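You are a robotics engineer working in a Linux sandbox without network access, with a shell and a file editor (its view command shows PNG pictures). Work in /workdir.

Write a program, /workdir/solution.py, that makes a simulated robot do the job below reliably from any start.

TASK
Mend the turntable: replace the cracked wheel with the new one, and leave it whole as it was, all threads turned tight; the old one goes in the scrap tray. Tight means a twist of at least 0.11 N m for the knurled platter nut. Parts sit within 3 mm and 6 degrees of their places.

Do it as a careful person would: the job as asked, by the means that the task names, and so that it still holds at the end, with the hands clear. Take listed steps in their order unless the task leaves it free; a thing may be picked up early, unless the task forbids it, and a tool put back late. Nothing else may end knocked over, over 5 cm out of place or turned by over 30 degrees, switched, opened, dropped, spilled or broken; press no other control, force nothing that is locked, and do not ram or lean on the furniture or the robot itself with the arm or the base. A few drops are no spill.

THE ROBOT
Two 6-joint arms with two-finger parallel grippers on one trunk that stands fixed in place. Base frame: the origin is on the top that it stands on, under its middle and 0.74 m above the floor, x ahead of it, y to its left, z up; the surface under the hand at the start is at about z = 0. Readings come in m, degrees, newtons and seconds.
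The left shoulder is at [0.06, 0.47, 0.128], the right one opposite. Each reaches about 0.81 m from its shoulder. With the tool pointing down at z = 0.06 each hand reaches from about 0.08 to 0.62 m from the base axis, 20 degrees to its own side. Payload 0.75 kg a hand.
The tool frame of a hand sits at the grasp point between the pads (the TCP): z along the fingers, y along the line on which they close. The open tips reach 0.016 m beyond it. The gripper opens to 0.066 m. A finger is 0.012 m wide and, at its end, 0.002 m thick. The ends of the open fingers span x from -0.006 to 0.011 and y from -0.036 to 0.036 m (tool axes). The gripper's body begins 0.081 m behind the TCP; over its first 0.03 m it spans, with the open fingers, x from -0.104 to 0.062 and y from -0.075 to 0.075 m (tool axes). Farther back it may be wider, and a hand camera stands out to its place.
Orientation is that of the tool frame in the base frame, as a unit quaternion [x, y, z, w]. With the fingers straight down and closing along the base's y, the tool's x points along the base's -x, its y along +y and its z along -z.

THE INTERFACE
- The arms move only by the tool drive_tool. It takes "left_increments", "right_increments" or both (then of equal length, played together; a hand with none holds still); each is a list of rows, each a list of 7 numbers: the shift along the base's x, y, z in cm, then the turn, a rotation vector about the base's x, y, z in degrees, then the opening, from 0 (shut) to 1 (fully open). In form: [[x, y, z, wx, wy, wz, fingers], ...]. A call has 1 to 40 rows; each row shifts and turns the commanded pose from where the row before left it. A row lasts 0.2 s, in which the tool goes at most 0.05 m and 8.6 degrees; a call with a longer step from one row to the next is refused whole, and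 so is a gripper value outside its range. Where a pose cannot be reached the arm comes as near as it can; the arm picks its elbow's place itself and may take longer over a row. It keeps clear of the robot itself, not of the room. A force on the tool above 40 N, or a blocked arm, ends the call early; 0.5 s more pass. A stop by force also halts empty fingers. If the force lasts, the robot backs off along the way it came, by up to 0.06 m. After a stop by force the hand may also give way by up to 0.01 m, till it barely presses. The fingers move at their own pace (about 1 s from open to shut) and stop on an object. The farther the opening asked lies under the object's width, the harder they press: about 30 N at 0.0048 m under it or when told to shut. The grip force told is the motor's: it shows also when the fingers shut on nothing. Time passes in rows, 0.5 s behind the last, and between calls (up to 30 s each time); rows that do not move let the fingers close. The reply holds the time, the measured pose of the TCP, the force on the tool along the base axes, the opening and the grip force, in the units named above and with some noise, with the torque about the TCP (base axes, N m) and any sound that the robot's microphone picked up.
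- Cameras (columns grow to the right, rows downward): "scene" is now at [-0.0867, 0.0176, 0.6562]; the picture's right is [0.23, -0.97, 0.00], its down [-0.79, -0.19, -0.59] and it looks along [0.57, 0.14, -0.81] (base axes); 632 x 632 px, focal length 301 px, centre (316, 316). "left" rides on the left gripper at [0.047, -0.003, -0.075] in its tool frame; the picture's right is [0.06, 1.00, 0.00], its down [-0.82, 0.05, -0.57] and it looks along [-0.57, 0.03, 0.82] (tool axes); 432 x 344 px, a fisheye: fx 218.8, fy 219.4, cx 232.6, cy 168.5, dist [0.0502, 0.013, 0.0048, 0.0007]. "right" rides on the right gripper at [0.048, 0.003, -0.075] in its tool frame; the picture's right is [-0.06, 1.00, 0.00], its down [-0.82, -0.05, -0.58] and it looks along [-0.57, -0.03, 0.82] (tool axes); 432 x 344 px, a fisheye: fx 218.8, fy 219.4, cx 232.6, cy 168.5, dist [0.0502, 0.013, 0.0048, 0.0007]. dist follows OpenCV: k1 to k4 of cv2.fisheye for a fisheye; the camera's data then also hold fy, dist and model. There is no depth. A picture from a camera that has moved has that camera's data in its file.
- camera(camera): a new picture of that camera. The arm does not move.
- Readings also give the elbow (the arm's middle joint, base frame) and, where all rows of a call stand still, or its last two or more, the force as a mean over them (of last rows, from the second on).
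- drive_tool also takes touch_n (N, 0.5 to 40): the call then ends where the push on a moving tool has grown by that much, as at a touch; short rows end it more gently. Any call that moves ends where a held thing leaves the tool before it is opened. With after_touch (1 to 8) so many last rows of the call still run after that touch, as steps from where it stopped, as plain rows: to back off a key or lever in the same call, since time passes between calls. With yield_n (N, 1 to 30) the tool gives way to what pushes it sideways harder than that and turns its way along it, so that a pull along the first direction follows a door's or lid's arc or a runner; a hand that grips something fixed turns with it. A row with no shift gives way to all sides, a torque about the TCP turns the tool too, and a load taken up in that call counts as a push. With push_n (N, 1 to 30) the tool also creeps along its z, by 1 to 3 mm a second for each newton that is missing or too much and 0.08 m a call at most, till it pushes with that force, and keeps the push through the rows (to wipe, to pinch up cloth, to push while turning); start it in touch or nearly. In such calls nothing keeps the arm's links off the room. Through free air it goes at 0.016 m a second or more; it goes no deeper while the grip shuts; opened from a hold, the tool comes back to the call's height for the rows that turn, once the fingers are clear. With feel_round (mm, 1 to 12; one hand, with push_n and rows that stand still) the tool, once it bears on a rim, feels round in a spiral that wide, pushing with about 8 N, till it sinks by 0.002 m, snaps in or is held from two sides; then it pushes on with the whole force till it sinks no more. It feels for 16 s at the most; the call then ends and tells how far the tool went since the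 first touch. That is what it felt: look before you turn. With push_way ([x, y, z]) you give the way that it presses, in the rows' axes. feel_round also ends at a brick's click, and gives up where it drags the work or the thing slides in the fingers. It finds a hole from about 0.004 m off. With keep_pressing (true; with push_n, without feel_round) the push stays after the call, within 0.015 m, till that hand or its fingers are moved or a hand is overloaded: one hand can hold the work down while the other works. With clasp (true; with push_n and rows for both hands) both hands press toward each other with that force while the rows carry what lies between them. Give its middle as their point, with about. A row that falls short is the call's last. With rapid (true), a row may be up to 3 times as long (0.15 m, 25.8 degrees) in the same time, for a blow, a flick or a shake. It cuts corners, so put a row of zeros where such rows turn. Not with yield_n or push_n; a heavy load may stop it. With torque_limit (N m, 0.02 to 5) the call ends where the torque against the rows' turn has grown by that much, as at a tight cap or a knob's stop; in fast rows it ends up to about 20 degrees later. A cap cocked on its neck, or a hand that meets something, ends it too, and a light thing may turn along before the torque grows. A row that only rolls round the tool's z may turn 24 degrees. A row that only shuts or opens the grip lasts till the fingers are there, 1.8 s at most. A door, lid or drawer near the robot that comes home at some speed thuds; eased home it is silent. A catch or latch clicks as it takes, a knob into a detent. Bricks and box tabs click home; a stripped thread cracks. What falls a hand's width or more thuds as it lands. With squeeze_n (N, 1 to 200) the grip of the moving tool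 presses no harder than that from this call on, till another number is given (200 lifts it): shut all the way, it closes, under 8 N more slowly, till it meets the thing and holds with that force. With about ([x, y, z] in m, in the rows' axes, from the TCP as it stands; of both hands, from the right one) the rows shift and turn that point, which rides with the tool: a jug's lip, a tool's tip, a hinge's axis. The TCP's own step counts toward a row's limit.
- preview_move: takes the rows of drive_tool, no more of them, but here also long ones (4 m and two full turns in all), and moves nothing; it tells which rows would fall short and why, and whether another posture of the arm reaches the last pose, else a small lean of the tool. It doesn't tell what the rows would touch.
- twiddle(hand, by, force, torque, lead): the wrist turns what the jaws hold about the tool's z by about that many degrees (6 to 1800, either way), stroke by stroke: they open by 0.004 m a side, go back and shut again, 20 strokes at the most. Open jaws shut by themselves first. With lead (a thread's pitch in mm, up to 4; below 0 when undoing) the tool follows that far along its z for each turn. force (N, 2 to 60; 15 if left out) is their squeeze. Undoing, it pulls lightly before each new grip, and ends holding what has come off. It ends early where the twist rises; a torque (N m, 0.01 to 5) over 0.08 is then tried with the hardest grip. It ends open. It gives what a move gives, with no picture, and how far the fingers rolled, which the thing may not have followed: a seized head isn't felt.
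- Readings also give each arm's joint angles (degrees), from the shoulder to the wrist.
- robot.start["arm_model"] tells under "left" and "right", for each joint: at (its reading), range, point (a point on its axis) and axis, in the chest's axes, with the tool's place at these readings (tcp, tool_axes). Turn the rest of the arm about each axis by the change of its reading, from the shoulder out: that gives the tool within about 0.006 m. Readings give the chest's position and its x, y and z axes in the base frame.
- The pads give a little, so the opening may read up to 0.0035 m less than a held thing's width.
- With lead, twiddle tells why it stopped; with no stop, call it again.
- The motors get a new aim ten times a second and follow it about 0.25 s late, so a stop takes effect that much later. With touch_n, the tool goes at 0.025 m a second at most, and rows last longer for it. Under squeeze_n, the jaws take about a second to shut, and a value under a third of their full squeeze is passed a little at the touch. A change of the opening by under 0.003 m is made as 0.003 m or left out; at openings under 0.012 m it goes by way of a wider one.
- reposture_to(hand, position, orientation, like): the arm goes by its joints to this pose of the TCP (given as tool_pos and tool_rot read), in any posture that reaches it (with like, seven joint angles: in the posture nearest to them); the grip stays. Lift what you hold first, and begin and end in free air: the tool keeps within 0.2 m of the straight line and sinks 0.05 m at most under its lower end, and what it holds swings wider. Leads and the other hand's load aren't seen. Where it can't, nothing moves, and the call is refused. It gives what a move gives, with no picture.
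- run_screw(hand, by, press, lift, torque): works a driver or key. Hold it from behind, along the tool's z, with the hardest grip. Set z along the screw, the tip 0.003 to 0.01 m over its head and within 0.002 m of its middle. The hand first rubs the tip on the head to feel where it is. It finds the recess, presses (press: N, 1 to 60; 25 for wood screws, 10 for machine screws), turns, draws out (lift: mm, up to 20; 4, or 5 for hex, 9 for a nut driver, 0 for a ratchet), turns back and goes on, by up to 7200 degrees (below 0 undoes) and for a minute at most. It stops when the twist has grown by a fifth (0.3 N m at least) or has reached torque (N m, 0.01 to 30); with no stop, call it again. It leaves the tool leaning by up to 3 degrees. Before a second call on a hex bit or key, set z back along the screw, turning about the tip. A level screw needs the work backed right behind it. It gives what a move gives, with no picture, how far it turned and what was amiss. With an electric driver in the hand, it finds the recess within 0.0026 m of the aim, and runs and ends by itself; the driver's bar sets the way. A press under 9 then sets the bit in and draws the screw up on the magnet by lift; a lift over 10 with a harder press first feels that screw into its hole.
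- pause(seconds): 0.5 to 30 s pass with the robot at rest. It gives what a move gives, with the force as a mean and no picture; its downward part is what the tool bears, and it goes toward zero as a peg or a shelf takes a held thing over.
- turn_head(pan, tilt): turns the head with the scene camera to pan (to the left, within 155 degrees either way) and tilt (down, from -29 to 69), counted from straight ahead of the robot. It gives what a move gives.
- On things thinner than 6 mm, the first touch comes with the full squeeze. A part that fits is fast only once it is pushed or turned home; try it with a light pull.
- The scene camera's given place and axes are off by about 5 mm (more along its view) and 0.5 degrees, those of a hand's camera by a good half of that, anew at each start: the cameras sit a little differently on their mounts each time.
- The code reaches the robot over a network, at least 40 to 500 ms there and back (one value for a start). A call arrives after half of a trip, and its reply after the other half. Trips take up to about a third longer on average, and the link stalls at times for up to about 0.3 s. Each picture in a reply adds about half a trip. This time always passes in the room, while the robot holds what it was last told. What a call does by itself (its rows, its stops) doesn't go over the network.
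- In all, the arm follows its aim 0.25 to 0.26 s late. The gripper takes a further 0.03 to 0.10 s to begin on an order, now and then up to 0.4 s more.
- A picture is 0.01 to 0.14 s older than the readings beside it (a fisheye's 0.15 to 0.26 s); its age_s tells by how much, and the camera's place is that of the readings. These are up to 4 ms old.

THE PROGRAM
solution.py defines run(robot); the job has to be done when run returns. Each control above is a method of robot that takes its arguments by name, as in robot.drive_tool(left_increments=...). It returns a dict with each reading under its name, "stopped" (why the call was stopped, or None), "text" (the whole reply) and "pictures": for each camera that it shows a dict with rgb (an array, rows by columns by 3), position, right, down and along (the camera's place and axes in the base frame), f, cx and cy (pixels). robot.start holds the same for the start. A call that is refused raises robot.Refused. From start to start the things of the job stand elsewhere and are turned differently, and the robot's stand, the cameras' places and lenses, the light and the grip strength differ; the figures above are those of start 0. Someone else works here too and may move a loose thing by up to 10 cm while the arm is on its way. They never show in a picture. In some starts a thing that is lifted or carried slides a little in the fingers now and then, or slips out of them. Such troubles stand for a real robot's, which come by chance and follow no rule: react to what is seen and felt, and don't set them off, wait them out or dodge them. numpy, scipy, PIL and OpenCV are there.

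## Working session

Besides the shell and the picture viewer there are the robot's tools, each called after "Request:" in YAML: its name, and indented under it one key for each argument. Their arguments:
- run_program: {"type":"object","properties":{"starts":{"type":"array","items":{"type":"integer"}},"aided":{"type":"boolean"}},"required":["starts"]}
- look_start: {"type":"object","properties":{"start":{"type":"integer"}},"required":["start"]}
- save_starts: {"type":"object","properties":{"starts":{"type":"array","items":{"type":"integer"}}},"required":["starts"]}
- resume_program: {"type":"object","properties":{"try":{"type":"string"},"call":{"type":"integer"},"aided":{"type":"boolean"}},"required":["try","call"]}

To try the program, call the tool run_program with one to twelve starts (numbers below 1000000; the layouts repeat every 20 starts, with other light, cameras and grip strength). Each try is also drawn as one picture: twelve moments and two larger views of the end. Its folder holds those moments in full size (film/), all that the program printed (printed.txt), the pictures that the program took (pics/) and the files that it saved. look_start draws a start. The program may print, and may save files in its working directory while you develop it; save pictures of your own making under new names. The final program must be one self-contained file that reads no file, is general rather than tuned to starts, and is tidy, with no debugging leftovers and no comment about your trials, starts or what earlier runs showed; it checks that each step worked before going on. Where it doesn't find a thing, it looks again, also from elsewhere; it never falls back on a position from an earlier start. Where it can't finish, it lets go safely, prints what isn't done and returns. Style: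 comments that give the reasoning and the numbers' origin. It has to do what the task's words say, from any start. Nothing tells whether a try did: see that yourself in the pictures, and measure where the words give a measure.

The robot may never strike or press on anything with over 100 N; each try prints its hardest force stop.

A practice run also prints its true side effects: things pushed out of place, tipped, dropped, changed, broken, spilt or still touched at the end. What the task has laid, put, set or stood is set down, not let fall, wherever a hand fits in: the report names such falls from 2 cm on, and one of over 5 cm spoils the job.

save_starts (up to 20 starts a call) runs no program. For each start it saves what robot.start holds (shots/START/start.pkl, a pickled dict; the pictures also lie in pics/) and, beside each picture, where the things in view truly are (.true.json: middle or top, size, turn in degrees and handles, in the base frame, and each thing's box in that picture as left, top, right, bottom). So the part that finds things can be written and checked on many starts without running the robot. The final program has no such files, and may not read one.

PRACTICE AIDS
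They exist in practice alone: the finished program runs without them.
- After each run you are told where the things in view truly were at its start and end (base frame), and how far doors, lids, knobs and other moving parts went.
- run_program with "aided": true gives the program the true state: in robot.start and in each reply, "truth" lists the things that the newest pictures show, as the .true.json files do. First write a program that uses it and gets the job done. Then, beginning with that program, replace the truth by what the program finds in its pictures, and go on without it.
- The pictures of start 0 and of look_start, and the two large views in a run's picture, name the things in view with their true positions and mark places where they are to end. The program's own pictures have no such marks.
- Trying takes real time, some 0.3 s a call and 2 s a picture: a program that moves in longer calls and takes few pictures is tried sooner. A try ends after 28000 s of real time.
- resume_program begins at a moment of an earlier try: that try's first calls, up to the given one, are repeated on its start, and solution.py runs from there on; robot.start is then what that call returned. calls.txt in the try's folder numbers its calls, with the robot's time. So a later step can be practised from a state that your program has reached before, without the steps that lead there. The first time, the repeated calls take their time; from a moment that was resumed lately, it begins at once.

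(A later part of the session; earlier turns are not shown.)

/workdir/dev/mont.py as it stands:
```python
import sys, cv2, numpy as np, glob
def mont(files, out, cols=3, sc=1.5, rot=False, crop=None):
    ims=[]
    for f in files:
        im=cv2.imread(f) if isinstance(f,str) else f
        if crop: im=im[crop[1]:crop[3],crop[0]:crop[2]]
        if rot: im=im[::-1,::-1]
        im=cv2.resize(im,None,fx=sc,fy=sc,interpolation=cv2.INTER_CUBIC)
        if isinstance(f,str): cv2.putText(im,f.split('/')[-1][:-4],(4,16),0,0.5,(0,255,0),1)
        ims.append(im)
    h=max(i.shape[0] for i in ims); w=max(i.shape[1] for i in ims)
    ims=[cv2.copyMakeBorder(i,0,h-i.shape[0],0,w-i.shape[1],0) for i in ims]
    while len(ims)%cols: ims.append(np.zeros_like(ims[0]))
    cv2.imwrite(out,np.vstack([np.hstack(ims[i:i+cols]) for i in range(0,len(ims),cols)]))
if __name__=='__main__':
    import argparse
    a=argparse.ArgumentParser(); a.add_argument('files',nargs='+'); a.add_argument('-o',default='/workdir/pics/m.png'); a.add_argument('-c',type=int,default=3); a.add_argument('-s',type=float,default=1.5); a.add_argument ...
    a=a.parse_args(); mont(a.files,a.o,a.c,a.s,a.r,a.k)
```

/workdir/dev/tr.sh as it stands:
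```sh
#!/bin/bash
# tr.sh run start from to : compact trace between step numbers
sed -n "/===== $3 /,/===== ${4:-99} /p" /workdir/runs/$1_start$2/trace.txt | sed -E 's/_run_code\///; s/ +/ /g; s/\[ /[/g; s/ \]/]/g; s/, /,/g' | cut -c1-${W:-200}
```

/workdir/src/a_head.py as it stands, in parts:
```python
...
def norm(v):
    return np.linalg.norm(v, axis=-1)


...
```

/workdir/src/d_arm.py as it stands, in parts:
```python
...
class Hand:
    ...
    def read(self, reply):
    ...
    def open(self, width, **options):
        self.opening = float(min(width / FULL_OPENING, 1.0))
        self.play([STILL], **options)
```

```bash
cd /workdir && W=260 dev/tr.sh 014 8 7 8 | grep -vE "^ fit|creep n=" | tail -n +14 | head -90
```

```text
 creep miss [0.62 0.82 1.42]
 438 cam left take/reach_round/see_part
 part platter [350.8 468.77 0.] in tool [-1.85 -0.79 83.74] dz -0.1
 439 772.4 L reach_round/travel/arrive n=7 p=[348.6 474.5 75.8] F=[-0.6,-0.1,3.2] Tz=0.04 w=53.6 q6=1.3 
 creep miss [0.09 -0.71 -0.33]
 441 cam left take/reach_round/see_part
 part platter [350.81 469.32 0.] in tool [2.18 -0.16 71.26] dz -0.2
 creep miss [0.44 0.7 -0.08]
 443 cam left take/reach_round/see_part
 part platter [351.15 469.82 0.] in tool [1.31 1.16 49.4] dz 0.2
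 creep miss [-0.12 0.3 1.08]
 446 778.8 L take/grip/open n=1 p=[347. 473.9 44.2] F=[-0.7,0.1,1.3] Tz=-0.06 w=37.2 q6=1.3 {'squeeze_n': 200} 
 447 780.2 L take/rise/go n=4 p=[346.5 474. 56.5] F=[1.2,0.9,-8.4] Tz=-0.02 w=37.2 q6=1.1 
 448 cam left _run_module_as_main/fit_platter/fetch
 TRUTH platter (0.344,0.474,0.034) -88.0 0
 held True platter [1.96 -0.33 43.85] tilt [-0.07 1.02] off seat [-298.11 -272.81 -49.68]
 449 789.1 L slide_on/travel/arrive n=40 p=[294. 78.6 187.3] F=[-4.1,8.1,-5.0] Tz=-0.01 w=37.2 q6=1.4 
 450 791.6 L slide_on/travel/arrive n=9 p=[293.5 60.9 172.6] F=[1.3,0.5,0.3] Tz=0.03 w=37.2 q6=1.2 
 creep miss [-0.77 1.58 9.24]
 456 cam left fit_platter/fit_loosely/slide_on
 TRUTH platter (0.288,0.072,0.141) -149.0 2
 held True platter [2.06 -0.41 43.91] tilt [-0.01 0.77] off seat [-1.27 0.88 57.78]
 creep miss [-0.56 0.03 -0.43]
 458 cam left fit_platter/fit_loosely/slide_on
 TRUTH platter (0.288,0.072,0.14) -149.0 3
 held True platter [2.05 -0.41 43.91] tilt [-0.01 0.78] off seat [-0.71 0.37 57.44]
 creep miss [-0. -0.39 0.14]
 461 802.2 L fit_loosely/slide_on/press n=2 p=[284.3 61.6 155.4] F=[2.0,-3.9,0.2] Tz=0.05 w=37.2 q6=1.1 
 462 803.2 L fit_loosely/slide_on/press n=2 p=[284.5 61.1 154.1] F=[2.0,-3.0,1.1] Tz=0.07 w=37.2 q6=1.1 
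 463 804.2 L fit_loosely/slide_on/press n=2 p=[284.2 61.5 151.9] F=[2.2,-2.8,-0.2] Tz=0.04 w=37.2 q6=1.1 
 464 805.2 L fit_loosely/slide_on/press n=2 p=[284.2 61.5 150.6] F=[1.5,-2.5,1.1] Tz=0.0 w=37.2 q6=1.1 
 465 806.2 L fit_loosely/slide_on/press n=2 p=[284.1 62.1 147.5] F=[1.7,-2.9,-1.4] Tz=0.0 w=37.2 q6=1.1 
 466 807.2 L fit_loosely/slide_on/press n=2 p=[283.8 61.5 147.3] F=[0.0,-0.8,-0.6] Tz=0.01 w=37.2 q6=1.1 
 467 808.3 L fit_loosely/slide_on/press n=2 p=[283.9 60.8 146.2] F=[0.9,-1.5,0.4] Tz=0.0 w=37.2 q6=1.1 
 468 809.3 L fit_loosely/slide_on/press n=2 p=[283.7 61.2 143.8] F=[1.0,-1.9,-0.4] Tz=-0.02 w=37.2 q6=1.1 
 469 810.3 L fit_loosely/slide_on/press n=2 p=[283.8 61.1 139.9] F=[2.1,-3.6,0.1] Tz=0.05 w=37.2 q6=1.0 
 470 811.3 L fit_loosely/slide_on/press n=2 p=[283.9 60.9 139.9] F=[2.8,-4.4,7.7] Tz=0.04 w=37.2 q6=1.0 
 press True at [285.76 67.01 139.66] goal [285.88 67.45 138.19]
 proud 33.8
 471 825.7 L fit_platter/fit_loosely/feel n=2 p=[286.3 62.9 115.5] F=[-0.6,1.4,1.3] Tz=0.0 w=36.8 q6=1.1 {'push_n': 8,'feel_round': 3.0} stopped in row 2 (left hand): it sank and bears again,or is held from two sides; the commanded pose is now the measured one
 proud 9.2
TROUBLE the platter does not go down its pin ['fit_platter','fit_loosely']
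 472 827.0 L _run_module_as_main/recover/relax n=3 p=[286.3 62.9 115.5] F=[1.0,-3.1,-2.5] Tz=-0.04 w=36.8 q6=1.4 
 473 828.2 R _run_module_as_main/recover/relax n=3 p=[324.5 -450.5 228.8] F=[-1.0,0.0,-0.1] Tz=0.0 w=65.7 q6=-1.1 
 474 829.0 R _run_module_as_main/recover/open n=1 p=[324.5 -450.5 228.8] F=[-1.0,-0.7,0.2] Tz=0.01 w=65.7 q6=-1.1 
 475 829.8 R _run_module_as_main/recover/anchor n=0 p=[323.4 -450.2 226.8] F=[0.4,-0.1,3.2] Tz=0.02 w=65.7 q6=-1.2 
 476 834.8 L recover/withdraw/go n=22 p=[301.9 473.4 234.8] F=[1.6,-0.6,-5.2] Tz=0.0 w=36.8 q6=1.4 
 477 835.7 L _run_module_as_main/recover/anchor n=0 p=[301.7 475.5 234.8] F=[1.1,-0.5,-0.4] Tz=0.05 w=36.8 q6=1.5 
 478 cam scene _run_module_as_main/recover/overview
 TRUTH platter (0.299,0.473,0.213) -82.0 2
 479 844.7 L fit_platter/travel/arrive n=37 p=[287.3 65.8 162.9] F=[0.9,-1.4,0.7] Tz=-0.02 w=36.8 q6=1.4 
 creep miss [0.4 0.1 11.93]
 481 cam left _run_module_as_main/fit_platter/see_case
 TRUTH platter (0.287,0.074,0.141) -145.0 6
TROUBLE the turntable is not where it was ['fit_platter','see_case']
 482 847.4 L _run_module_as_main/recover/relax n=3 p=[284.3 63.2 162.1] F=[-3.7,5.0,-5.3] Tz=0.01 w=36.8 q6=1.5 
 483 848.6 R _run_module_as_main/recover/relax n=3 p=[324.5 -447.9 221.3] F=[-0.3,-0.1,1.1] Tz=0.0 w=65.7 q6=-1.2 
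 484 849.5 R _run_module_as_main/recover/open n=1 p=[324.5 -447.9 221.2] F=[-1.1,0.2,2.2] Tz=-0.01 w=65.7 q6=-1.2 
 485 850.3 R _run_module_as_main/recover/anchor n=0 p=[324.5 -447.9 221.2] F=[-0.8,0.2,1.0] Tz=-0.02 w=65.7 q6=-1.2 
 486 854.9 L recover/withdraw/go n=20 p=[303.3 475.4 231.5] F=[0.2,-0.7,-6.4] Tz=-0.02 w=36.8 q6=1.1 
 487 855.7 L _run_module_as_main/recover/anchor n=0 p=[302.4 476. 232.7] F=[1.7,-0.5,-5.2] Tz=0.03 w=36.8 q6=1.0 
 488 cam scene _run_module_as_main/recover/overview
 TRUTH platter (0.299,0.474,0.211) -82.0 2
 489 864.8 L fit_platter/travel/arrive n=37 p=[288.8 66.1 172.] F=[-0.3,1.8,-1.4] Tz=-0.02 w=36.8 q6=1.7 
 creep miss [-0.42 0.1 2.3]
 491 cam left _run_module_as_main/fit_platter/see_case
 TRUTH platter (0.287,0.073,0.15) -143.0 3
TROUBLE the turntable is not where it was ['fit_platter','see_case']
Traceback (most recent call last):
 File "solution.py",line 1556,in run
 step(); break
 ~~~~^^
 File "solution.py",line 1427,in fit_platter
 self.see_case(hand)
 ~~~~~~~~~~~~~^^^^^^
 File "solution.py",line 1493,in w
 r = f(self,*a,**k); after(self,r,*a,**k); return r
 File "solution.py",line 1089,in see_case
 raise Trouble("the turntable is not where it was")
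<run_path>.Trouble: the turntable is not where it was

 492 cam left _run_module_as_main
 493 cam scene _run_module_as_main
```

```bash
cd /workdir && for s in 3 5 16 17 18 0; do echo "## $s"; W=260 dev/tr.sh 014 $s 7 8 | grep -E "press|feel|proud|TRUTH platter|HEARD" | tail -n 32 | grep -vE "press n=" ; done
```

```text
## 3
 TRUTH platter (0.389,0.111,0.138) -86.0 1
 press True at [386.62 115.98 107.73] goal [388.79 114.23 105.13]
 proud 0.1
 proud 0.1
## 5
 TRUTH platter (0.257,0.146,0.139) -84.0 1
 press True at [251.63 145.98 106.01] goal [251.82 145.32 101.32]
 proud -0.1
 proud -0.1
## 16
 TRUTH platter (0.34,0.508,0.032) -8.0 0
 TRUTH platter (0.184,0.04,0.142) -92.0 1
 TRUTH platter (0.183,0.04,0.142) -92.0 1
 press True at [184.99 46.19 129.39] goal [185.12 45.86 124.69]
 proud 23.3
 309 531.8 L fit_platter/fit_loosely/feel n=2 p=[181.5 31.9 106.1] F=[-1.1,4.2,-0.9] Tz=0.01 w=36.1 q6=1.9 {'push_n': 8,'feel_round': 3.0} stopped in row 2 (left hand): it sank and bears again,or is held from two sides; the commanded pose is now the measured o
 proud -0.1
## 17
 TRUTH platter (0.257,0.29,0.14) -75.0 1
 press True at [264.67 291.91 105.87] goal [264.3 291.65 103.28]
 proud 0.2
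 proud 0.2
## 18
 TRUTH platter (0.336,0.463,0.033) -2.0 1
 TRUTH platter (0.237,0.134,0.146) -65.0 1
 TRUTH platter (0.237,0.134,0.141) -65.0 1
 press True at [236.5 139.25 129.35] goal [236.01 139.14 123.56]
 proud 23.8
 288 461.9 L fit_platter/fit_loosely/feel n=2 p=[239.9 130. 105.4] F=[-1.8,2.6,0.5] Tz=-0.03 w=37.3 q6=0.7 {'push_n': 8,'feel_round': 3.0} stopped in row 2 (left hand): it sank and bears again,or is held from two sides; the commanded pose is now the measured o
 proud 0.1
## 0
 TRUTH platter (0.24,0.205,0.151) -44.0 0
 TRUTH platter (0.24,0.205,0.14) -44.0 0
 press True at [236.51 200.78 106.02] goal [236.28 200.24 103.51]
 proud -0.0
 proud -0.0
```

```bash
cd /workdir && W=230 dev/tr.sh 014 8 1 2 | grep -vE "^ fit" | head -75
```

```text
===== 1 remove_nut call 18
 19 27.7 L unscrew/travel/arrive n=23 p=[288. 67.1 176.4] F=[0.8,-0.6,2.7] Tz=0.01 w=66.0 q6=0.5 
 creep miss [-0.73 0.16 4.2]
 20 cam left remove_nut/unscrew/see_case
 TRUTH service leaflet (0.591,0.052,0.133) -92.0 0
 case [266.15 51.42] -142.9 tool in case [-29.03 -2.56 176.4] tilt [1.77 -3.39] offs [0. 0.01 0.06 2.25 2.24 -0.14] shift [10.53 0.79 -0.06]
 21 29.2 L unscrew/reach_round/open n=1 p=[288.3 67. 175.8] F=[0.4,-1.5,2.9] Tz=0.03 w=40.0 q6=0.5 
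 22 31.2 L reach_round/travel/arrive n=7 p=[289.5 63.7 169.5] F=[0.7,-0.1,2.3] Tz=0.02 w=40.0 q6=1.0 
 23 32.4 L travel/arrive/creep n=3 p=[287.7 63. 162.] F=[-0.1,0.7,1.4] Tz=0.03 w=40.0 q6=1.0 
 creep miss [-0.3 0.08 1.34]
 24 cam left reach_round/see_part/see_case
 case [266.15 51.42] -142.9 tool in case [-26.58 0.13 161.43] tilt [-0.14 -0.14] offs [0. 0. 0.05 2.29 2.27 -0.17] shift [10.56 0.92 0.06]
 part nut [287.27 67.26 105.6] in tool [-0.15 -0.3 55.83] dz 0.1
 25 34.7 L unscrew/reach_round/creep n=7 p=[286.9 64.2 127.6] F=[0.6,-1.3,2.5] Tz=0.04 w=40.0 q6=1.1 
 26 35.7 L unscrew/reach_round/creep n=2 p=[286.2 63.6 126.4] F=[-1.2,3.5,0.3] Tz=0.04 w=40.0 q6=1.1 
 27 36.7 L unscrew/reach_round/creep n=2 p=[287. 63.6 126.2] F=[-2.3,4.1,-0.3] Tz=0.09 w=40.0 q6=1.1 
 creep miss [0.38 -0.88 3.08]
 28 cam left reach_round/see_part/see_case
 case [266.15 51.42] -142.9 tool in case [-26.34 -1.53 125.82] tilt [-0.67 0.49] offs [0. -0.01 0.04 2.22 2.11 -0.32] shift [9.4 1.73 0.21]
 part nut [287.27 67.26 105.6] in tool [-1.47 0.04 20.23] dz 0.2
 29 38.0 L unscrew/reach_round/creep n=2 p=[289. 60.7 125.] F=[-0.5,1.1,1.6] Tz=0.03 w=40.0 q6=1.1 
 30 39.0 L unscrew/reach_round/creep n=2 p=[289.2 60.4 125.] F=[-0.6,1.8,1.2] Tz=-0.05 w=40.0 q6=1.1 
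 31 40.0 L unscrew/reach_round/creep n=2 p=[287.9 62.8 122.] F=[1.3,-2.2,1.8] Tz=0.0 w=40.0 q6=1.1 
 creep miss [0.1 -0.5 3.05]
 32 41.2 L remove_nut/unscrew/relax n=3 p=[287.1 63. 121.3] F=[4.0,-6.8,2.0] Tz=0.0 w=40.0 q6=1.1 
 33 43.3 L remove_nut/unscrew/roll_to n=7 p=[287.8 64.3 121.2] F=[-0.6,0.1,-0.4] Tz=0.01 w=40.0 q6=-161.7 
 34 48.9 L unscrew/grip/open n=1 p=[283.9 61.8 121.7] F=[-1.4,-0.8,-1.1] Tz=0.05 w=28.9 q6=-161.7 {'squeeze_n': 200} 
TROUBLE the fingers missed the nut ['remove_nut','unscrew','grip']
 35 50.2 L _run_module_as_main/recover/relax n=3 p=[284. 61.7 121.7] F=[2.0,-3.3,-0.9] Tz=0.02 w=28.7 q6=-161.4 
 36 51.2 L _run_module_as_main/recover/open n=1 p=[283.9 61.6 121.7] F=[2.5,-3.7,0.2] Tz=0.05 w=44.7 q6=-161.3 
 37 52.4 R _run_module_as_main/recover/relax n=3 p=[309.2 -472.4 229.1] F=[-1.1,-0.6,0.6] Tz=-0.01 w=66.0 q6=-0.1 
 38 53.2 R _run_module_as_main/recover/open n=1 p=[309.2 -472.4 229.1] F=[-1.3,0.5,0.5] Tz=0.03 w=66.0 q6=-0.1 
 39 54.0 R _run_module_as_main/recover/anchor n=0 p=[309.2 -472.4 229.1] F=[-0.3,0.1,0.7] Tz=0.0 w=66.0 q6=-0.1 
 40 62.7 L recover/withdraw/go n=40 p=[304.5 437.8 227.6] F=[4.8,-0.6,0.5] Tz=-0.02 w=44.7 q6=-13.0 
 41 65.1 L recover/withdraw/go n=9 p=[305.1 475.2 232.7] F=[0.0,-0.1,-3.6] Tz=-0.04 w=44.7 q6=0.1 
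 42 65.9 L _run_module_as_main/recover/anchor n=0 p=[305.1 475.2 232.7] F=[-0.4,-0.9,-3.3] Tz=0.01 w=44.7 q6=0.1 
 43 cam scene _run_module_as_main/recover/overview
 TRUTH platter (0.291,0.07,0.084) -149.0 0
 44 72.3 L unscrew/travel/arrive n=23 p=[291.2 63.8 180.7] F=[-0.4,-0.1,2.4] Tz=0.03 w=44.7 q6=1.8 
 45 73.4 L travel/arrive/creep n=2 p=[288. 62.2 180.3] F=[0.5,-0.1,3.1] Tz=-0.01 w=44.7 q6=1.8 
 creep miss [0.25 0.37 0.51]
 46 cam left remove_nut/unscrew/see_case
 case [266.17 51.42] -142.9 tool in case [-25.22 1.4 179.69] tilt [-0.21 -0.41] offs [0. -0. 0.05 2.09 2.25 -0.26] shift [9.32 -0.32 -0.11]
 47 74.7 L unscrew/reach_round/open n=1 p=[287.9 62.4 179.6] F=[1.6,-1.2,3.0] Tz=0.01 w=39.6 q6=1.8 
 48 76.7 L reach_round/travel/arrive n=7 p=[291.1 64. 168.2] F=[0.6,-1.6,3.3] Tz=0.03 w=39.6 q6=1.1 
 49 77.7 L travel/arrive/creep n=2 p=[288.1 63.9 163.4] F=[1.4,-1.5,2.5] Tz=-0.01 w=39.6 q6=1.1 
 creep miss [0.03 0.03 -0.14]
 50 cam left reach_round/see_part/see_case
 case [266.17 51.42] -142.9 tool in case [-26.5 -0.22 162.79] tilt [-0.17 -0.03] offs [0. 0. 0.05 2.05 2.28 -0.28] shift [9.18 -0.15 -0.03]
 part nut [287.29 67.26 105.6] in tool [-0.39 -0.22 57.19] dz -0.0
 51 80.0 L unscrew/reach_round/creep n=7 p=[286.9 63.1 129.9] F=[0.5,-0.1,2.1] Tz=0.0 w=39.6 q6=1.2 
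 52 81.0 L unscrew/reach_round/creep n=2 p=[287.6 63.4 128.7] F=[0.4,-0.3,2.2] Tz=0.0 w=39.6 q6=1.2 
 creep miss [0.5 0.04 0.53]
 53 cam left reach_round/see_part/see_case
 case [266.17 51.42] -142.9 tool in case [-25.84 -0.75 128.3] tilt [-0.37 0.14] offs [0. -0. 0.05 2.02 2.2 -0.35] shift [8.49 0.47 0.13]
 part nut [287.29 67.26 105.6] in tool [-0.73 0.52 22.7] dz 0.1
 54 82.2 L unscrew/reach_round/creep n=2 p=[288.1 63.4 124.9] F=[0.7,-1.0,4.3] Tz=0.02 w=39.6 q6=1.2 
 creep miss [0.44 -0.36 0.13]
 55 83.5 L remove_nut/unscrew/relax n=3 p=[288. 63.8 124.4] F=[-1.8,3.2,-1.6] Tz=-0.01 w=39.6 q6=1.2 
 56 85.5 L remove_nut/unscrew/roll_to n=7 p=[287.7 63.7 124.4] F=[0.0,0.3,-0.6] Tz=0.07 w=39.6 q6=-161.7 
 57 86.7 L unscrew/grip/open n=1 p=[287.5 63. 124.5] F=[-0.1,-0.9,0.2] Tz=0.01 w=22.6 q6=-161.9 {'squeeze_n': 200} 
 58 90.3 L remove_nut/unscrew/roll_to n=14 p=[287.9 63.3 125.] F=[-1.6,3.0,4.1] Tz=-0.07 w=21.6 q6=161.3 
 59 91.3 L remove_nut/unscrew/open n=1 p=[288. 62.9 124.9] F=[0.1,-0.2,1.3] Tz=0.0 w=33.5 q6=161.9 
 60 94.8 L remove_nut/unscrew/roll_to n=14 p=[288.8 62.6 124.9] F=[1.2,-3.3,1.5] Tz=0.05 w=33.5 q6=-161.7 
 61 96.0 L unscrew/grip/open n=1 p=[288.3 62.3 124.9] F=[2.2,-5.1,-0.2] Tz=0.03 w=21.7 q6=-161.9 {'squeeze_n': 200} 
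 62 99.4 L remove_nut/unscrew/roll_to n=14 p=[287.9 62. 125.] F=[1.2,-1.7,1.2] Tz=-0.02 w=21.3 q6=161.1 
 63 100.5 L remove_nut/unscrew/open n=1 p=[288. 62. 125.] F=[1.1,-0.8,0.0] Tz=0.01 w=34.3 q6=161.6 
 64 103.9 L remove_nut/unscrew/roll_to n=14 p=[288.3 63.5 125.1] F=[-1.4,3.5,-0.8] Tz=-0.03 w=34.3 q6=-161.4 
 65 104.9 L unscrew/grip/open n=1 p=[288.4 62.4 124.8] F=[1.8,-0.9,0.0] Tz=0.04 w=21.5 q6=-161.6 {'squeeze_n': 200} 
 66 108.5 L remove_nut/unscrew/roll_to n=14 p=[288.1 62.2 125.1] F=[1.5,-2.9,2.9] Tz=0.01 w=21.3 q6=161.3 
 67 109.5 L remove_nut/unscrew/open n=1 p=[288.2 62.2 125.1] F=[0.1,-1.1,-0.2] Tz=-0.02 w=34.3 q6=161.7 
 68 112.9 L remove_nut/unscrew/roll_to n=14 p=[289.1 63.5 125.1] F=[0.2,0.9,-1.0] Tz=0.0 w=34.3 q6=-161.5 
 69 113.9 L unscrew/grip/open n=1 p=[288.1 62.6 125.3] F=[1.0,-1.3,-0.1] Tz=0.04 w=21.8 q6=-161.7 {'squeeze_n': 200} 
 70 117.4 L remove_nut/unscrew/roll_to n=14 p=[288.2 62.1 125.6] F=[1.3,-1.7,4.5] Tz=-0.02 w=21.2 q6=161.0 
 71 118.4 L remove_nut/unscrew/open n=1 p=[288.3 62.2 125.7] F=[0.8,-1.9,0.9] Tz=0.02 w=34.2 q6=161.5 
```

```bash
cd /workdir && grep -h "creep miss" runs/014_start*/trace.txt | python3 -c "
import sys,re,numpy as np
a=np.array([[float(x) for x in re.findall(r'-?\d+\.\d*',l)] for l in sys.stdin]); print(len(a)); print(np.percentile(np.hypot(a[:,0],a[:,1]),[50,90,99,100]), np.percentile(a[:,2],[1,10,50,75,90,95,99,100]))"; grep -H TROUBLE runs/014_start*/trace.txt
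```

```text
504
[0.52862995 1.015746   1.33892459 2.49969998] [-0.9394 -0.474   0.435   1.4225  2.647   4.165   8.5937 13.    ]
runs/014_start0/trace.txt:TROUBLE the cap does not snap on ['fit_cap']
runs/014_start0/trace.txt:TROUBLE the cap does not snap on ['fit_cap']
runs/014_start0/trace.txt:TROUBLE stopped in row 9 (left hand): the held thing left the tool; the commanded pose is now the measured one ['fit_platter', 'fit_loosely', 'slide_on', 'travel', 'arrive', 'drive']
runs/014_start6/trace.txt:TROUBLE the new wheel is not where it was ['fit_wheel', 'fetch', 'take', 'reach_round', 'see']
runs/014_start6/trace.txt:TROUBLE the new wheel is not where it was ['fit_wheel', 'fetch', 'take', 'reach_round', 'see']
runs/014_start6/trace.txt:TROUBLE the new wheel is not where it was ['fit_wheel', 'fetch', 'take', 'reach_round', 'see']
runs/014_start8/trace.txt:TROUBLE the fingers missed the nut ['remove_nut', 'unscrew', 'grip']
runs/014_start8/trace.txt:TROUBLE the turntable is not where it was ['fit_wheel', 'fetch', 'take', 'reach_round', 'see', 'see_part', 'see_case']
runs/014_start8/trace.txt:TROUBLE the cap does not snap on ['fit_cap']
runs/014_start8/trace.txt:TROUBLE the cap does not snap on ['fit_cap']
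runs/014_start8/trace.txt:TROUBLE the platter does not go down its pin ['fit_platter', 'fit_loosely']
runs/014_start8/trace.txt:TROUBLE the turntable is not where it was ['fit_platter', 'see_case']
runs/014_start8/trace.txt:TROUBLE the turntable is not where it was ['fit_platter', 'see_case']
```

```bash
cd /workdir && W=230 dev/tr.sh 014 6 5 6 | grep -vE "creep n=" | head -90
```

```text
===== 5 fit_wheel call 201
 202 336.5 R take/reach_round/open n=1 p=[330. -192. 42.3] F=[0.6,0.1,-4.3] Tz=-0.03 w=55.5 q6=22.9 
 203 340.8 R reach_round/travel/arrive n=18 p=[164.3 -166.7 58.2] F=[-0.4,-0.3,1.3] Tz=-0.01 w=55.5 q6=4.0 
 creep miss [0.36 0.33 0.96]
 205 cam right take/reach_round/see_part
 fit 117 0.99 moved [-1.64 1.25 1.81] [-0.63 0.2 -0.]
 part new wheel [165.61 -168.67 0.] in tool [4.41 0.77 50.85] dz 0.1
 creep miss [-0.58 -0.27 0.54]
 208 cam right take/reach_round/see_part
 fit 118 1.0 moved [0.08 0.39 0.06] [-1.33 0.4 -0.]
 part new wheel [165. -168.73 0.] in tool [2.74 1.08 21.28] dz -0.0
 creep miss [0.14 -0.05 -0.69]
 210 348.1 R take/grip/open n=1 p=[160.6 -170.6 18.8] F=[1.5,1.3,5.7] Tz=0.04 w=38.5 q6=4.1 {'squeeze_n': 200} 
 211 349.6 R take/rise/go n=4 p=[157.6 -171.6 31.3] F=[-0.1,0.1,-4.6] Tz=0.09 w=38.5 q6=4.3 
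 212 cam right _run_module_as_main/fit_wheel/fetch
 TRUTH new wheel (0.159,-0.176,0.017) 48.0 1
 fit 97 0.96 moved [-0.13 0.13 -0.24] [-1.5 0.53 -0.]
 held True new wheel [1.48 -0.13 17.91] tilt [1.74 -0.12] off seat [312.83 -74.18 -48.25]
 free_spot new wheel [245. 45. 58.]
 213 357.7 R set_down/travel/arrive n=36 p=[243.7 43. 86.2] F=[0.0,2.5,1.6] Tz=0.01 w=38.5 q6=3.7 
 creep miss [0.01 -0.72 1.81]
 215 359.8 R fetch/set_down/press n=2 p=[239.6 43.2 81.9] F=[1.1,2.3,1.9] Tz=-0.06 w=38.5 q6=3.7 
 216 360.9 R fetch/set_down/press n=2 p=[239.7 42.5 78.8] F=[0.5,0.3,1.9] Tz=-0.01 w=38.5 q6=3.7 
 217 361.9 R fetch/set_down/press n=2 p=[239.6 42.6 78.1] F=[1.6,3.5,1.6] Tz=-0.03 w=38.5 q6=3.7 
 218 362.9 R fetch/set_down/press n=2 p=[239.7 42.8 77.6] F=[0.4,2.8,2.3] Tz=-0.04 w=38.5 q6=3.7 
 219 364.0 R fetch/set_down/press n=2 p=[239.7 43. 77.2] F=[1.6,3.3,5.9] Tz=-0.04 w=38.5 q6=3.8 
 220 365.0 R fetch/set_down/press n=2 p=[239.7 43.1 77.1] F=[0.8,2.2,9.3] Tz=-0.08 w=38.5 q6=3.9 
 press True at [245.17 46.44 76.11] goal [245.39 46.44 72.1]
 221 366.3 R set_down/let_go/relax n=3 p=[239.5 42.2 79.1] F=[-3.1,-7.8,-1.7] Tz=0.02 w=38.5 q6=3.8 
 222 367.3 R set_down/let_go/open n=1 p=[239. 42.4 79.2] F=[-1.4,-3.9,-1.2] Tz=0.02 w=56.2 q6=3.8 
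 223 369.2 R let_go/rise/go n=6 p=[239.5 39.9 95.3] F=[1.4,1.0,-3.6] Tz=0.04 w=56.2 q6=3.7 
 224 375.2 R take/withdraw/go n=27 p=[306.4 -470.7 234.9] F=[-4.4,0.9,-3.8] Tz=0.02 w=56.2 q6=2.6 
 225 376.1 L take/reach_round/open n=1 p=[293.8 471.2 234.] F=[-1.6,-0.9,-2.0] Tz=-0.03 w=55.9 q6=4.2 
 226 382.1 L reach_round/travel/arrive n=27 p=[251.9 35.9 107.8] F=[1.6,-1.9,3.8] Tz=0.01 w=55.9 q6=-17.7 
 creep miss [-0.36 -0.38 2.12]
 229 cam left reach_round/see_part/see_case
 TRUTH new wheel (0.241,0.038,0.062) 48.0 0
 fit 41 0.35 moved [-3.96 -0.66 0.06] [-0.24 -0.03 -0.01]
 fit 52 0.46 moved [-4.74 -5.35 -5.83] [-1.4 4.93 -1.49]
 case [298.65 71.3] -93.6 tool in case [31.33 -48.6 100.7] tilt [-2.94 0.18] offs [-0. 0.05 -0.11 5.49 0.31 -0.52] shift [14.9 12.39 -4.87]
 fit 46 0.39 moved [0.46 1.33 0.94] [-0.56 0.11 0.]
 part new wheel
TROUBLE the new wheel is not where it was ['fit_wheel','fetch','take','reach_round','see']
 230 385.8 L _run_module_as_main/recover/relax n=3 p=[250.1 37.1 106.4] F=[0.0,1.2,-0.3] Tz=-0.02 w=55.9 q6=-17.8 
 231 386.9 L _run_module_as_main/recover/open n=1 p=[250.4 37.2 106.4] F=[-0.1,-0.4,0.0] Tz=-0.02 w=65.9 q6=-17.8 
 232 388.1 R _run_module_as_main/recover/relax n=3 p=[306.5 -470.5 235.1] F=[3.5,-0.2,0.7] Tz=-0.02 w=56.2 q6=2.7 
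 233 389.2 R _run_module_as_main/recover/open n=1 p=[306.6 -470. 235.5] F=[2.8,0.0,0.3] Tz=0.0 w=65.9 q6=2.7 
 234 390.0 R _run_module_as_main/recover/anchor n=0 p=[306.6 -470. 235.5] F=[3.1,0.1,0.6] Tz=-0.01 w=65.9 q6=2.7 
 235 395.3 L recover/withdraw/go n=23 p=[294.2 475.5 237.8] F=[-0.7,-0.3,-4.7] Tz=-0.04 w=65.9 q6=3.4 
 236 396.1 L _run_module_as_main/recover/anchor n=0 p=[293.9 475.6 238.2] F=[0.0,0.3,-4.8] Tz=-0.03 w=65.9 q6=3.6 
 237 cam scene _run_module_as_main/recover/overview
 fit 140 0.56 moved [-0.6 -3.25 2.2] [0. -0. 0.65]
 238 cam scene fetch/locate/overview
 239 398.6 L locate/overlook/open n=1 p=[293.8 475.6 238.6] F=[-0.2,-0.1,-6.0] Tz=-0.03 w=65.9 q6=3.7 
 240 403.9 L overlook/travel/arrive n=23 p=[233.7 76.2 193.8] F=[0.3,-1.1,3.9] Tz=0.01 w=65.9 q6=3.2 
 creep miss [0.17 0.45 5.14]
 245 cam left fetch/locate/see_part
 fit 118 1.0 moved [-0.25 -2.11 10.24] [-1.06 -0.37 0.]
 part new wheel [243.11 49.82 58.] in tool [-37.96 -2.58 136.07] dz 4.8
 246 409.4 L take/reach_round/open n=1 p=[232.4 77.1 190.7] F=[-0.1,-0.5,1.7] Tz=0.03 w=55.9 q6=2.8 
 247 412.5 L reach_round/travel/arrive n=12 p=[247.7 42. 110.9] F=[0.0,0.7,1.4] Tz=0.02 w=55.9 q6=-27.0 
 creep miss [0.17 -0.45 0.08]
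 250 cam left reach_round/see_part/see_case
 fit 57 0.49 moved [-0.8 4.31 -2.59] [-0.19 -0.1 0.12]
 fit 69 0.62 moved [-2.23 -0.38 -6.92] [-0.94 4.1 -1.22]
 case [298.76 73.27] -93.7 tool in case [26.86 -54.37 100.06] tilt [-1.5 -0.31] offs [-0. 0.16 -0.05 5.14 1.8 -0.9] shift [15.87 8.46 -2.95]
 fit 35 0.3 moved [-1.36 0.06 0.22] [-0.77 -0.14 -0.]
 part new wheel
TROUBLE the new wheel is not where it was ['fit_wheel','fetch','take','reach_round','see']
 251 416.5 L _run_module_as_main/recover/relax n=3 p=[244.9 42.2 104.8] F=[-1.8,3.8,-1.7] Tz=-0.08 w=55.9 q6=-26.9 
 252 417.6 L _run_module_as_main/recover/open n=1 p=[244.3 42.1 104.7] F=[-0.3,-0.5,-0.5] Tz=0.01 w=65.9 q6=-26.9 
 253 418.8 R _run_module_as_main/recover/relax n=3 p=[306.4 -469. 237.5] F=[4.6,-1.0,3.1] Tz=-0.02 w=65.9 q6=2.9 
 254 419.6 R _run_module_as_main/recover/open n=1 p=[306.4 -469. 237.5] F=[4.5,0.1,3.3] Tz=0.04 w=65.9 q6=2.9 
 255 420.5 R _run_module_as_main/recover/anchor n=0 p=[306.4 -469. 237.5] F=[5.1,-0.8,2.4] Tz=0.02 w=65.9 q6=2.9 
 256 426.2 L recover/withdraw/go n=25 p=[298.8 479.5 232.7] F=[-4.7,-0.3,-3.9] Tz=0.0 w=65.9 q6=2.6 
 257 427.0 L _run_module_as_main/recover/anchor n=0 p=[298.9 479.5 232.7] F=[-2.6,0.5,-3.3] Tz=-0.01 w=65.9 q6=2.6 
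 258 cam scene _run_module_as_main/recover/overview
 fit 142 0.56 moved [-0.61 -3.26 2.21] [0. -0. 0.66]
 259 cam scene fetch/locate/overview
 260 429.4 L locate/overlook/open n=1 p=[298.9 479.5 232.8] F=[-3.8,1.5,-3.3] Tz=0.02 w=65.9 q6=2.6 
 261 434.6 L overlook/travel/arrive n=23 p=[232.6 75.7 200.1] F=[0.5,-0.9,3.0] Tz=0.01 w=65.9 q6=3.6 
 creep miss [-0.32 0.16 -0.08]
 263 cam left fetch/locate/see_part
 fit 118 1.0 moved [-0.16 -2.69 11.1] [-1.3 -0.45 0.]
 part new wheel [242.07 55.29 58.] in tool [-31.2 -0.17 142.71] dz 7.7
 264 437.1 L take/reach_round/open n=1 p=[232.4 76.4 193.3] F=[1.6,-1.6,3.7] Tz=0.03 w=55.9 q6=3.7 
 265 440.1 L reach_round/travel/arrive n=12 p=[245.1 45. 106.9] F=[0.8,-1.5,2.9] Tz=0.07 w=55.9 q6=-26.2 
 creep miss [-0.35 0.33 -0.77]
 267 cam left reach_round/see_part/see_case
 fit 59 0.51 moved [0.31 4.61 -6.37] [0.28 -0.05 -0.]
```

```bash
cd /workdir && python3 - <<'E'
import re,glob,numpy as np
rows=[]
for f in sorted(glob.glob('runs/014_start*/trace.txt')):
    L=open(f).read().split('\n'); step=None
    for i,l in enumerate(L):
        if l.startswith('====='): step=l.split()[2]
        if ' cam ' in l and l.endswith('see_case'):
            fits=[]
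            for m in L[i+1:i+12]:
                if m.strip().startswith('fit'):
                    t=m.split(); v=[float(x) for x in re.findall(r'-?\d+\.\d*',m.split('moved')[1])]
                    fits.append((int(t[1]),float(t[2]),np.round(np.linalg.norm(v[:3]),1),np.round(np.linalg.norm(v[3:]),1)))
                if len(fits)==2: break
            rows.append((f.split('/')[1][4:],step,l.split()[0],l.split()[2],l.split()[3][-32:],fits))
print(len(rows))
for r in rows:
    b=max(r[-1],key=lambda f:f[0])
    if b[0]<75 or b[1]<.42 or abs(r[-1][0][0]-r[-1][1][0])>12: print(*r)
E
```

```text
262
start0 fit_cap 288 left reach_round/see_part/see_case [(83, 0.66, np.float64(1.5), np.float64(0.2)), (62, 0.54, np.float64(29.0), np.float64(0.7))]
start16 scrap_wheel 149 right reach_round/see_part/see_case [(71, 0.37, np.float64(1.0), np.float64(0.7)), (71, 0.37, np.float64(1.0), np.float64(0.7))]
start16 scrap_wheel 151 right reach_round/see_part/see_case [(69, 0.39, np.float64(1.0), np.float64(0.5)), (66, 0.37, np.float64(0.9), np.float64(0.5))]
start16 place_nut 397 left un_module_as_main/extra/see_case [(24, 0.17, np.float64(5.0), np.float64(0.9)), (115, 0.69, np.float64(32.9), np.float64(0.6))]
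start17 remove_cap 117 right ove_cap/pull_cap_braced/see_case [(17, 0.04, np.float64(3.9), np.float64(2.5)), (160, 0.51, np.float64(12.2), np.float64(2.5))]
start17 fit_wheel 259 left fit_loosely/slide_on/see_case [(70, 0.74, np.float64(2.9), np.float64(0.8)), (70, 0.74, np.float64(2.9), np.float64(0.8))]
start18 scrap_wheel 153 right reach_round/see_part/see_case [(74, 0.39, np.float64(1.9), np.float64(0.9)), (71, 0.37, np.float64(1.8), np.float64(0.9))]
start3 fit_wheel 282 left fit_loosely/slide_on/see_case [(74, 0.79, np.float64(0.6), np.float64(0.2)), (74, 0.79, np.float64(0.6), np.float64(0.2))]
start5 place_nut 400 left un_module_as_main/extra/see_case [(70, 0.42, np.float64(1.4), np.float64(0.3)), (71, 0.43, np.float64(1.6), np.float64(0.4))]
start6 scrap_wheel 173 right reach_round/see_part/see_case [(56, 0.29, np.float64(8.8), np.float64(2.7)), (101, 0.52, np.float64(6.7), np.float64(4.0))]
start6 fit_wheel 229 left reach_round/see_part/see_case [(41, 0.35, np.float64(4.0), np.float64(0.2)), (52, 0.46, np.float64(9.2), np.float64(5.3))]
start6 fit_wheel 250 left reach_round/see_part/see_case [(57, 0.49, np.float64(5.1), np.float64(0.2)), (69, 0.62, np.float64(7.3), np.float64(4.4))]
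start6 fit_wheel 267 left reach_round/see_part/see_case [(59, 0.51, np.float64(7.9), np.float64(0.3)), (71, 0.63, np.float64(9.5), np.float64(3.2))]
start8 scrap_wheel 250 right reach_round/see_part/see_case [(71, 0.41, np.float64(0.7), np.float64(0.3)), (70, 0.4, np.float64(0.7), np.float64(0.3))]
start8 fit_wheel 303 left reach_round/see_part/see_case [(58, 0.55, np.float64(0.7), np.float64(0.1)), (58, 0.55, np.float64(0.7), np.float64(0.1))]
start8 fit_wheel 306 left reach_round/see_part/see_case [(56, 0.53, np.float64(0.1), np.float64(0.2)), (56, 0.53, np.float64(0.1), np.float64(0.2))]
start8 fit_wheel 308 left reach_round/see_part/see_case [(43, 0.61, np.float64(0.1), np.float64(0.0)), (43, 0.61, np.float64(0.1), np.float64(0.0))]
start8 fit_wheel 320 left reach_round/see_part/see_case [(58, 0.54, np.float64(0.7), np.float64(0.4)), (58, 0.54, np.float64(0.7), np.float64(0.4))]
start8 fit_wheel 323 left reach_round/see_part/see_case [(45, 0.62, np.float64(0.4), np.float64(0.2)), (45, 0.62, np.float64(0.4), np.float64(0.2))]
start8 fit_wheel 330 left fit_loosely/slide_on/see_case [(69, 0.7, np.float64(0.8), np.float64(0.7)), (68, 0.69, np.float64(0.9), np.float64(0.7))]
start8 fit_platter 481 left ule_as_main/fit_platter/see_case [(0, 0.0, np.float64(0.0), np.float64(0.0)), (0, 0.0, np.float64(0.0), np.float64(0.0))]
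start8 fit_platter 491 left ule_as_main/fit_platter/see_case [(0, 0.0, np.float64(0.0), np.float64(0.0)), (0, 0.0, np.float64(0.0), np.float64(0.0))]
```

```bash
cd /workdir && python3 dev/mont.py runs/014_start6/fit_0229_*.jpg runs/014_start6/fit_0250_*.jpg -c 3 -s 0.75
```

```text
(no output)
```

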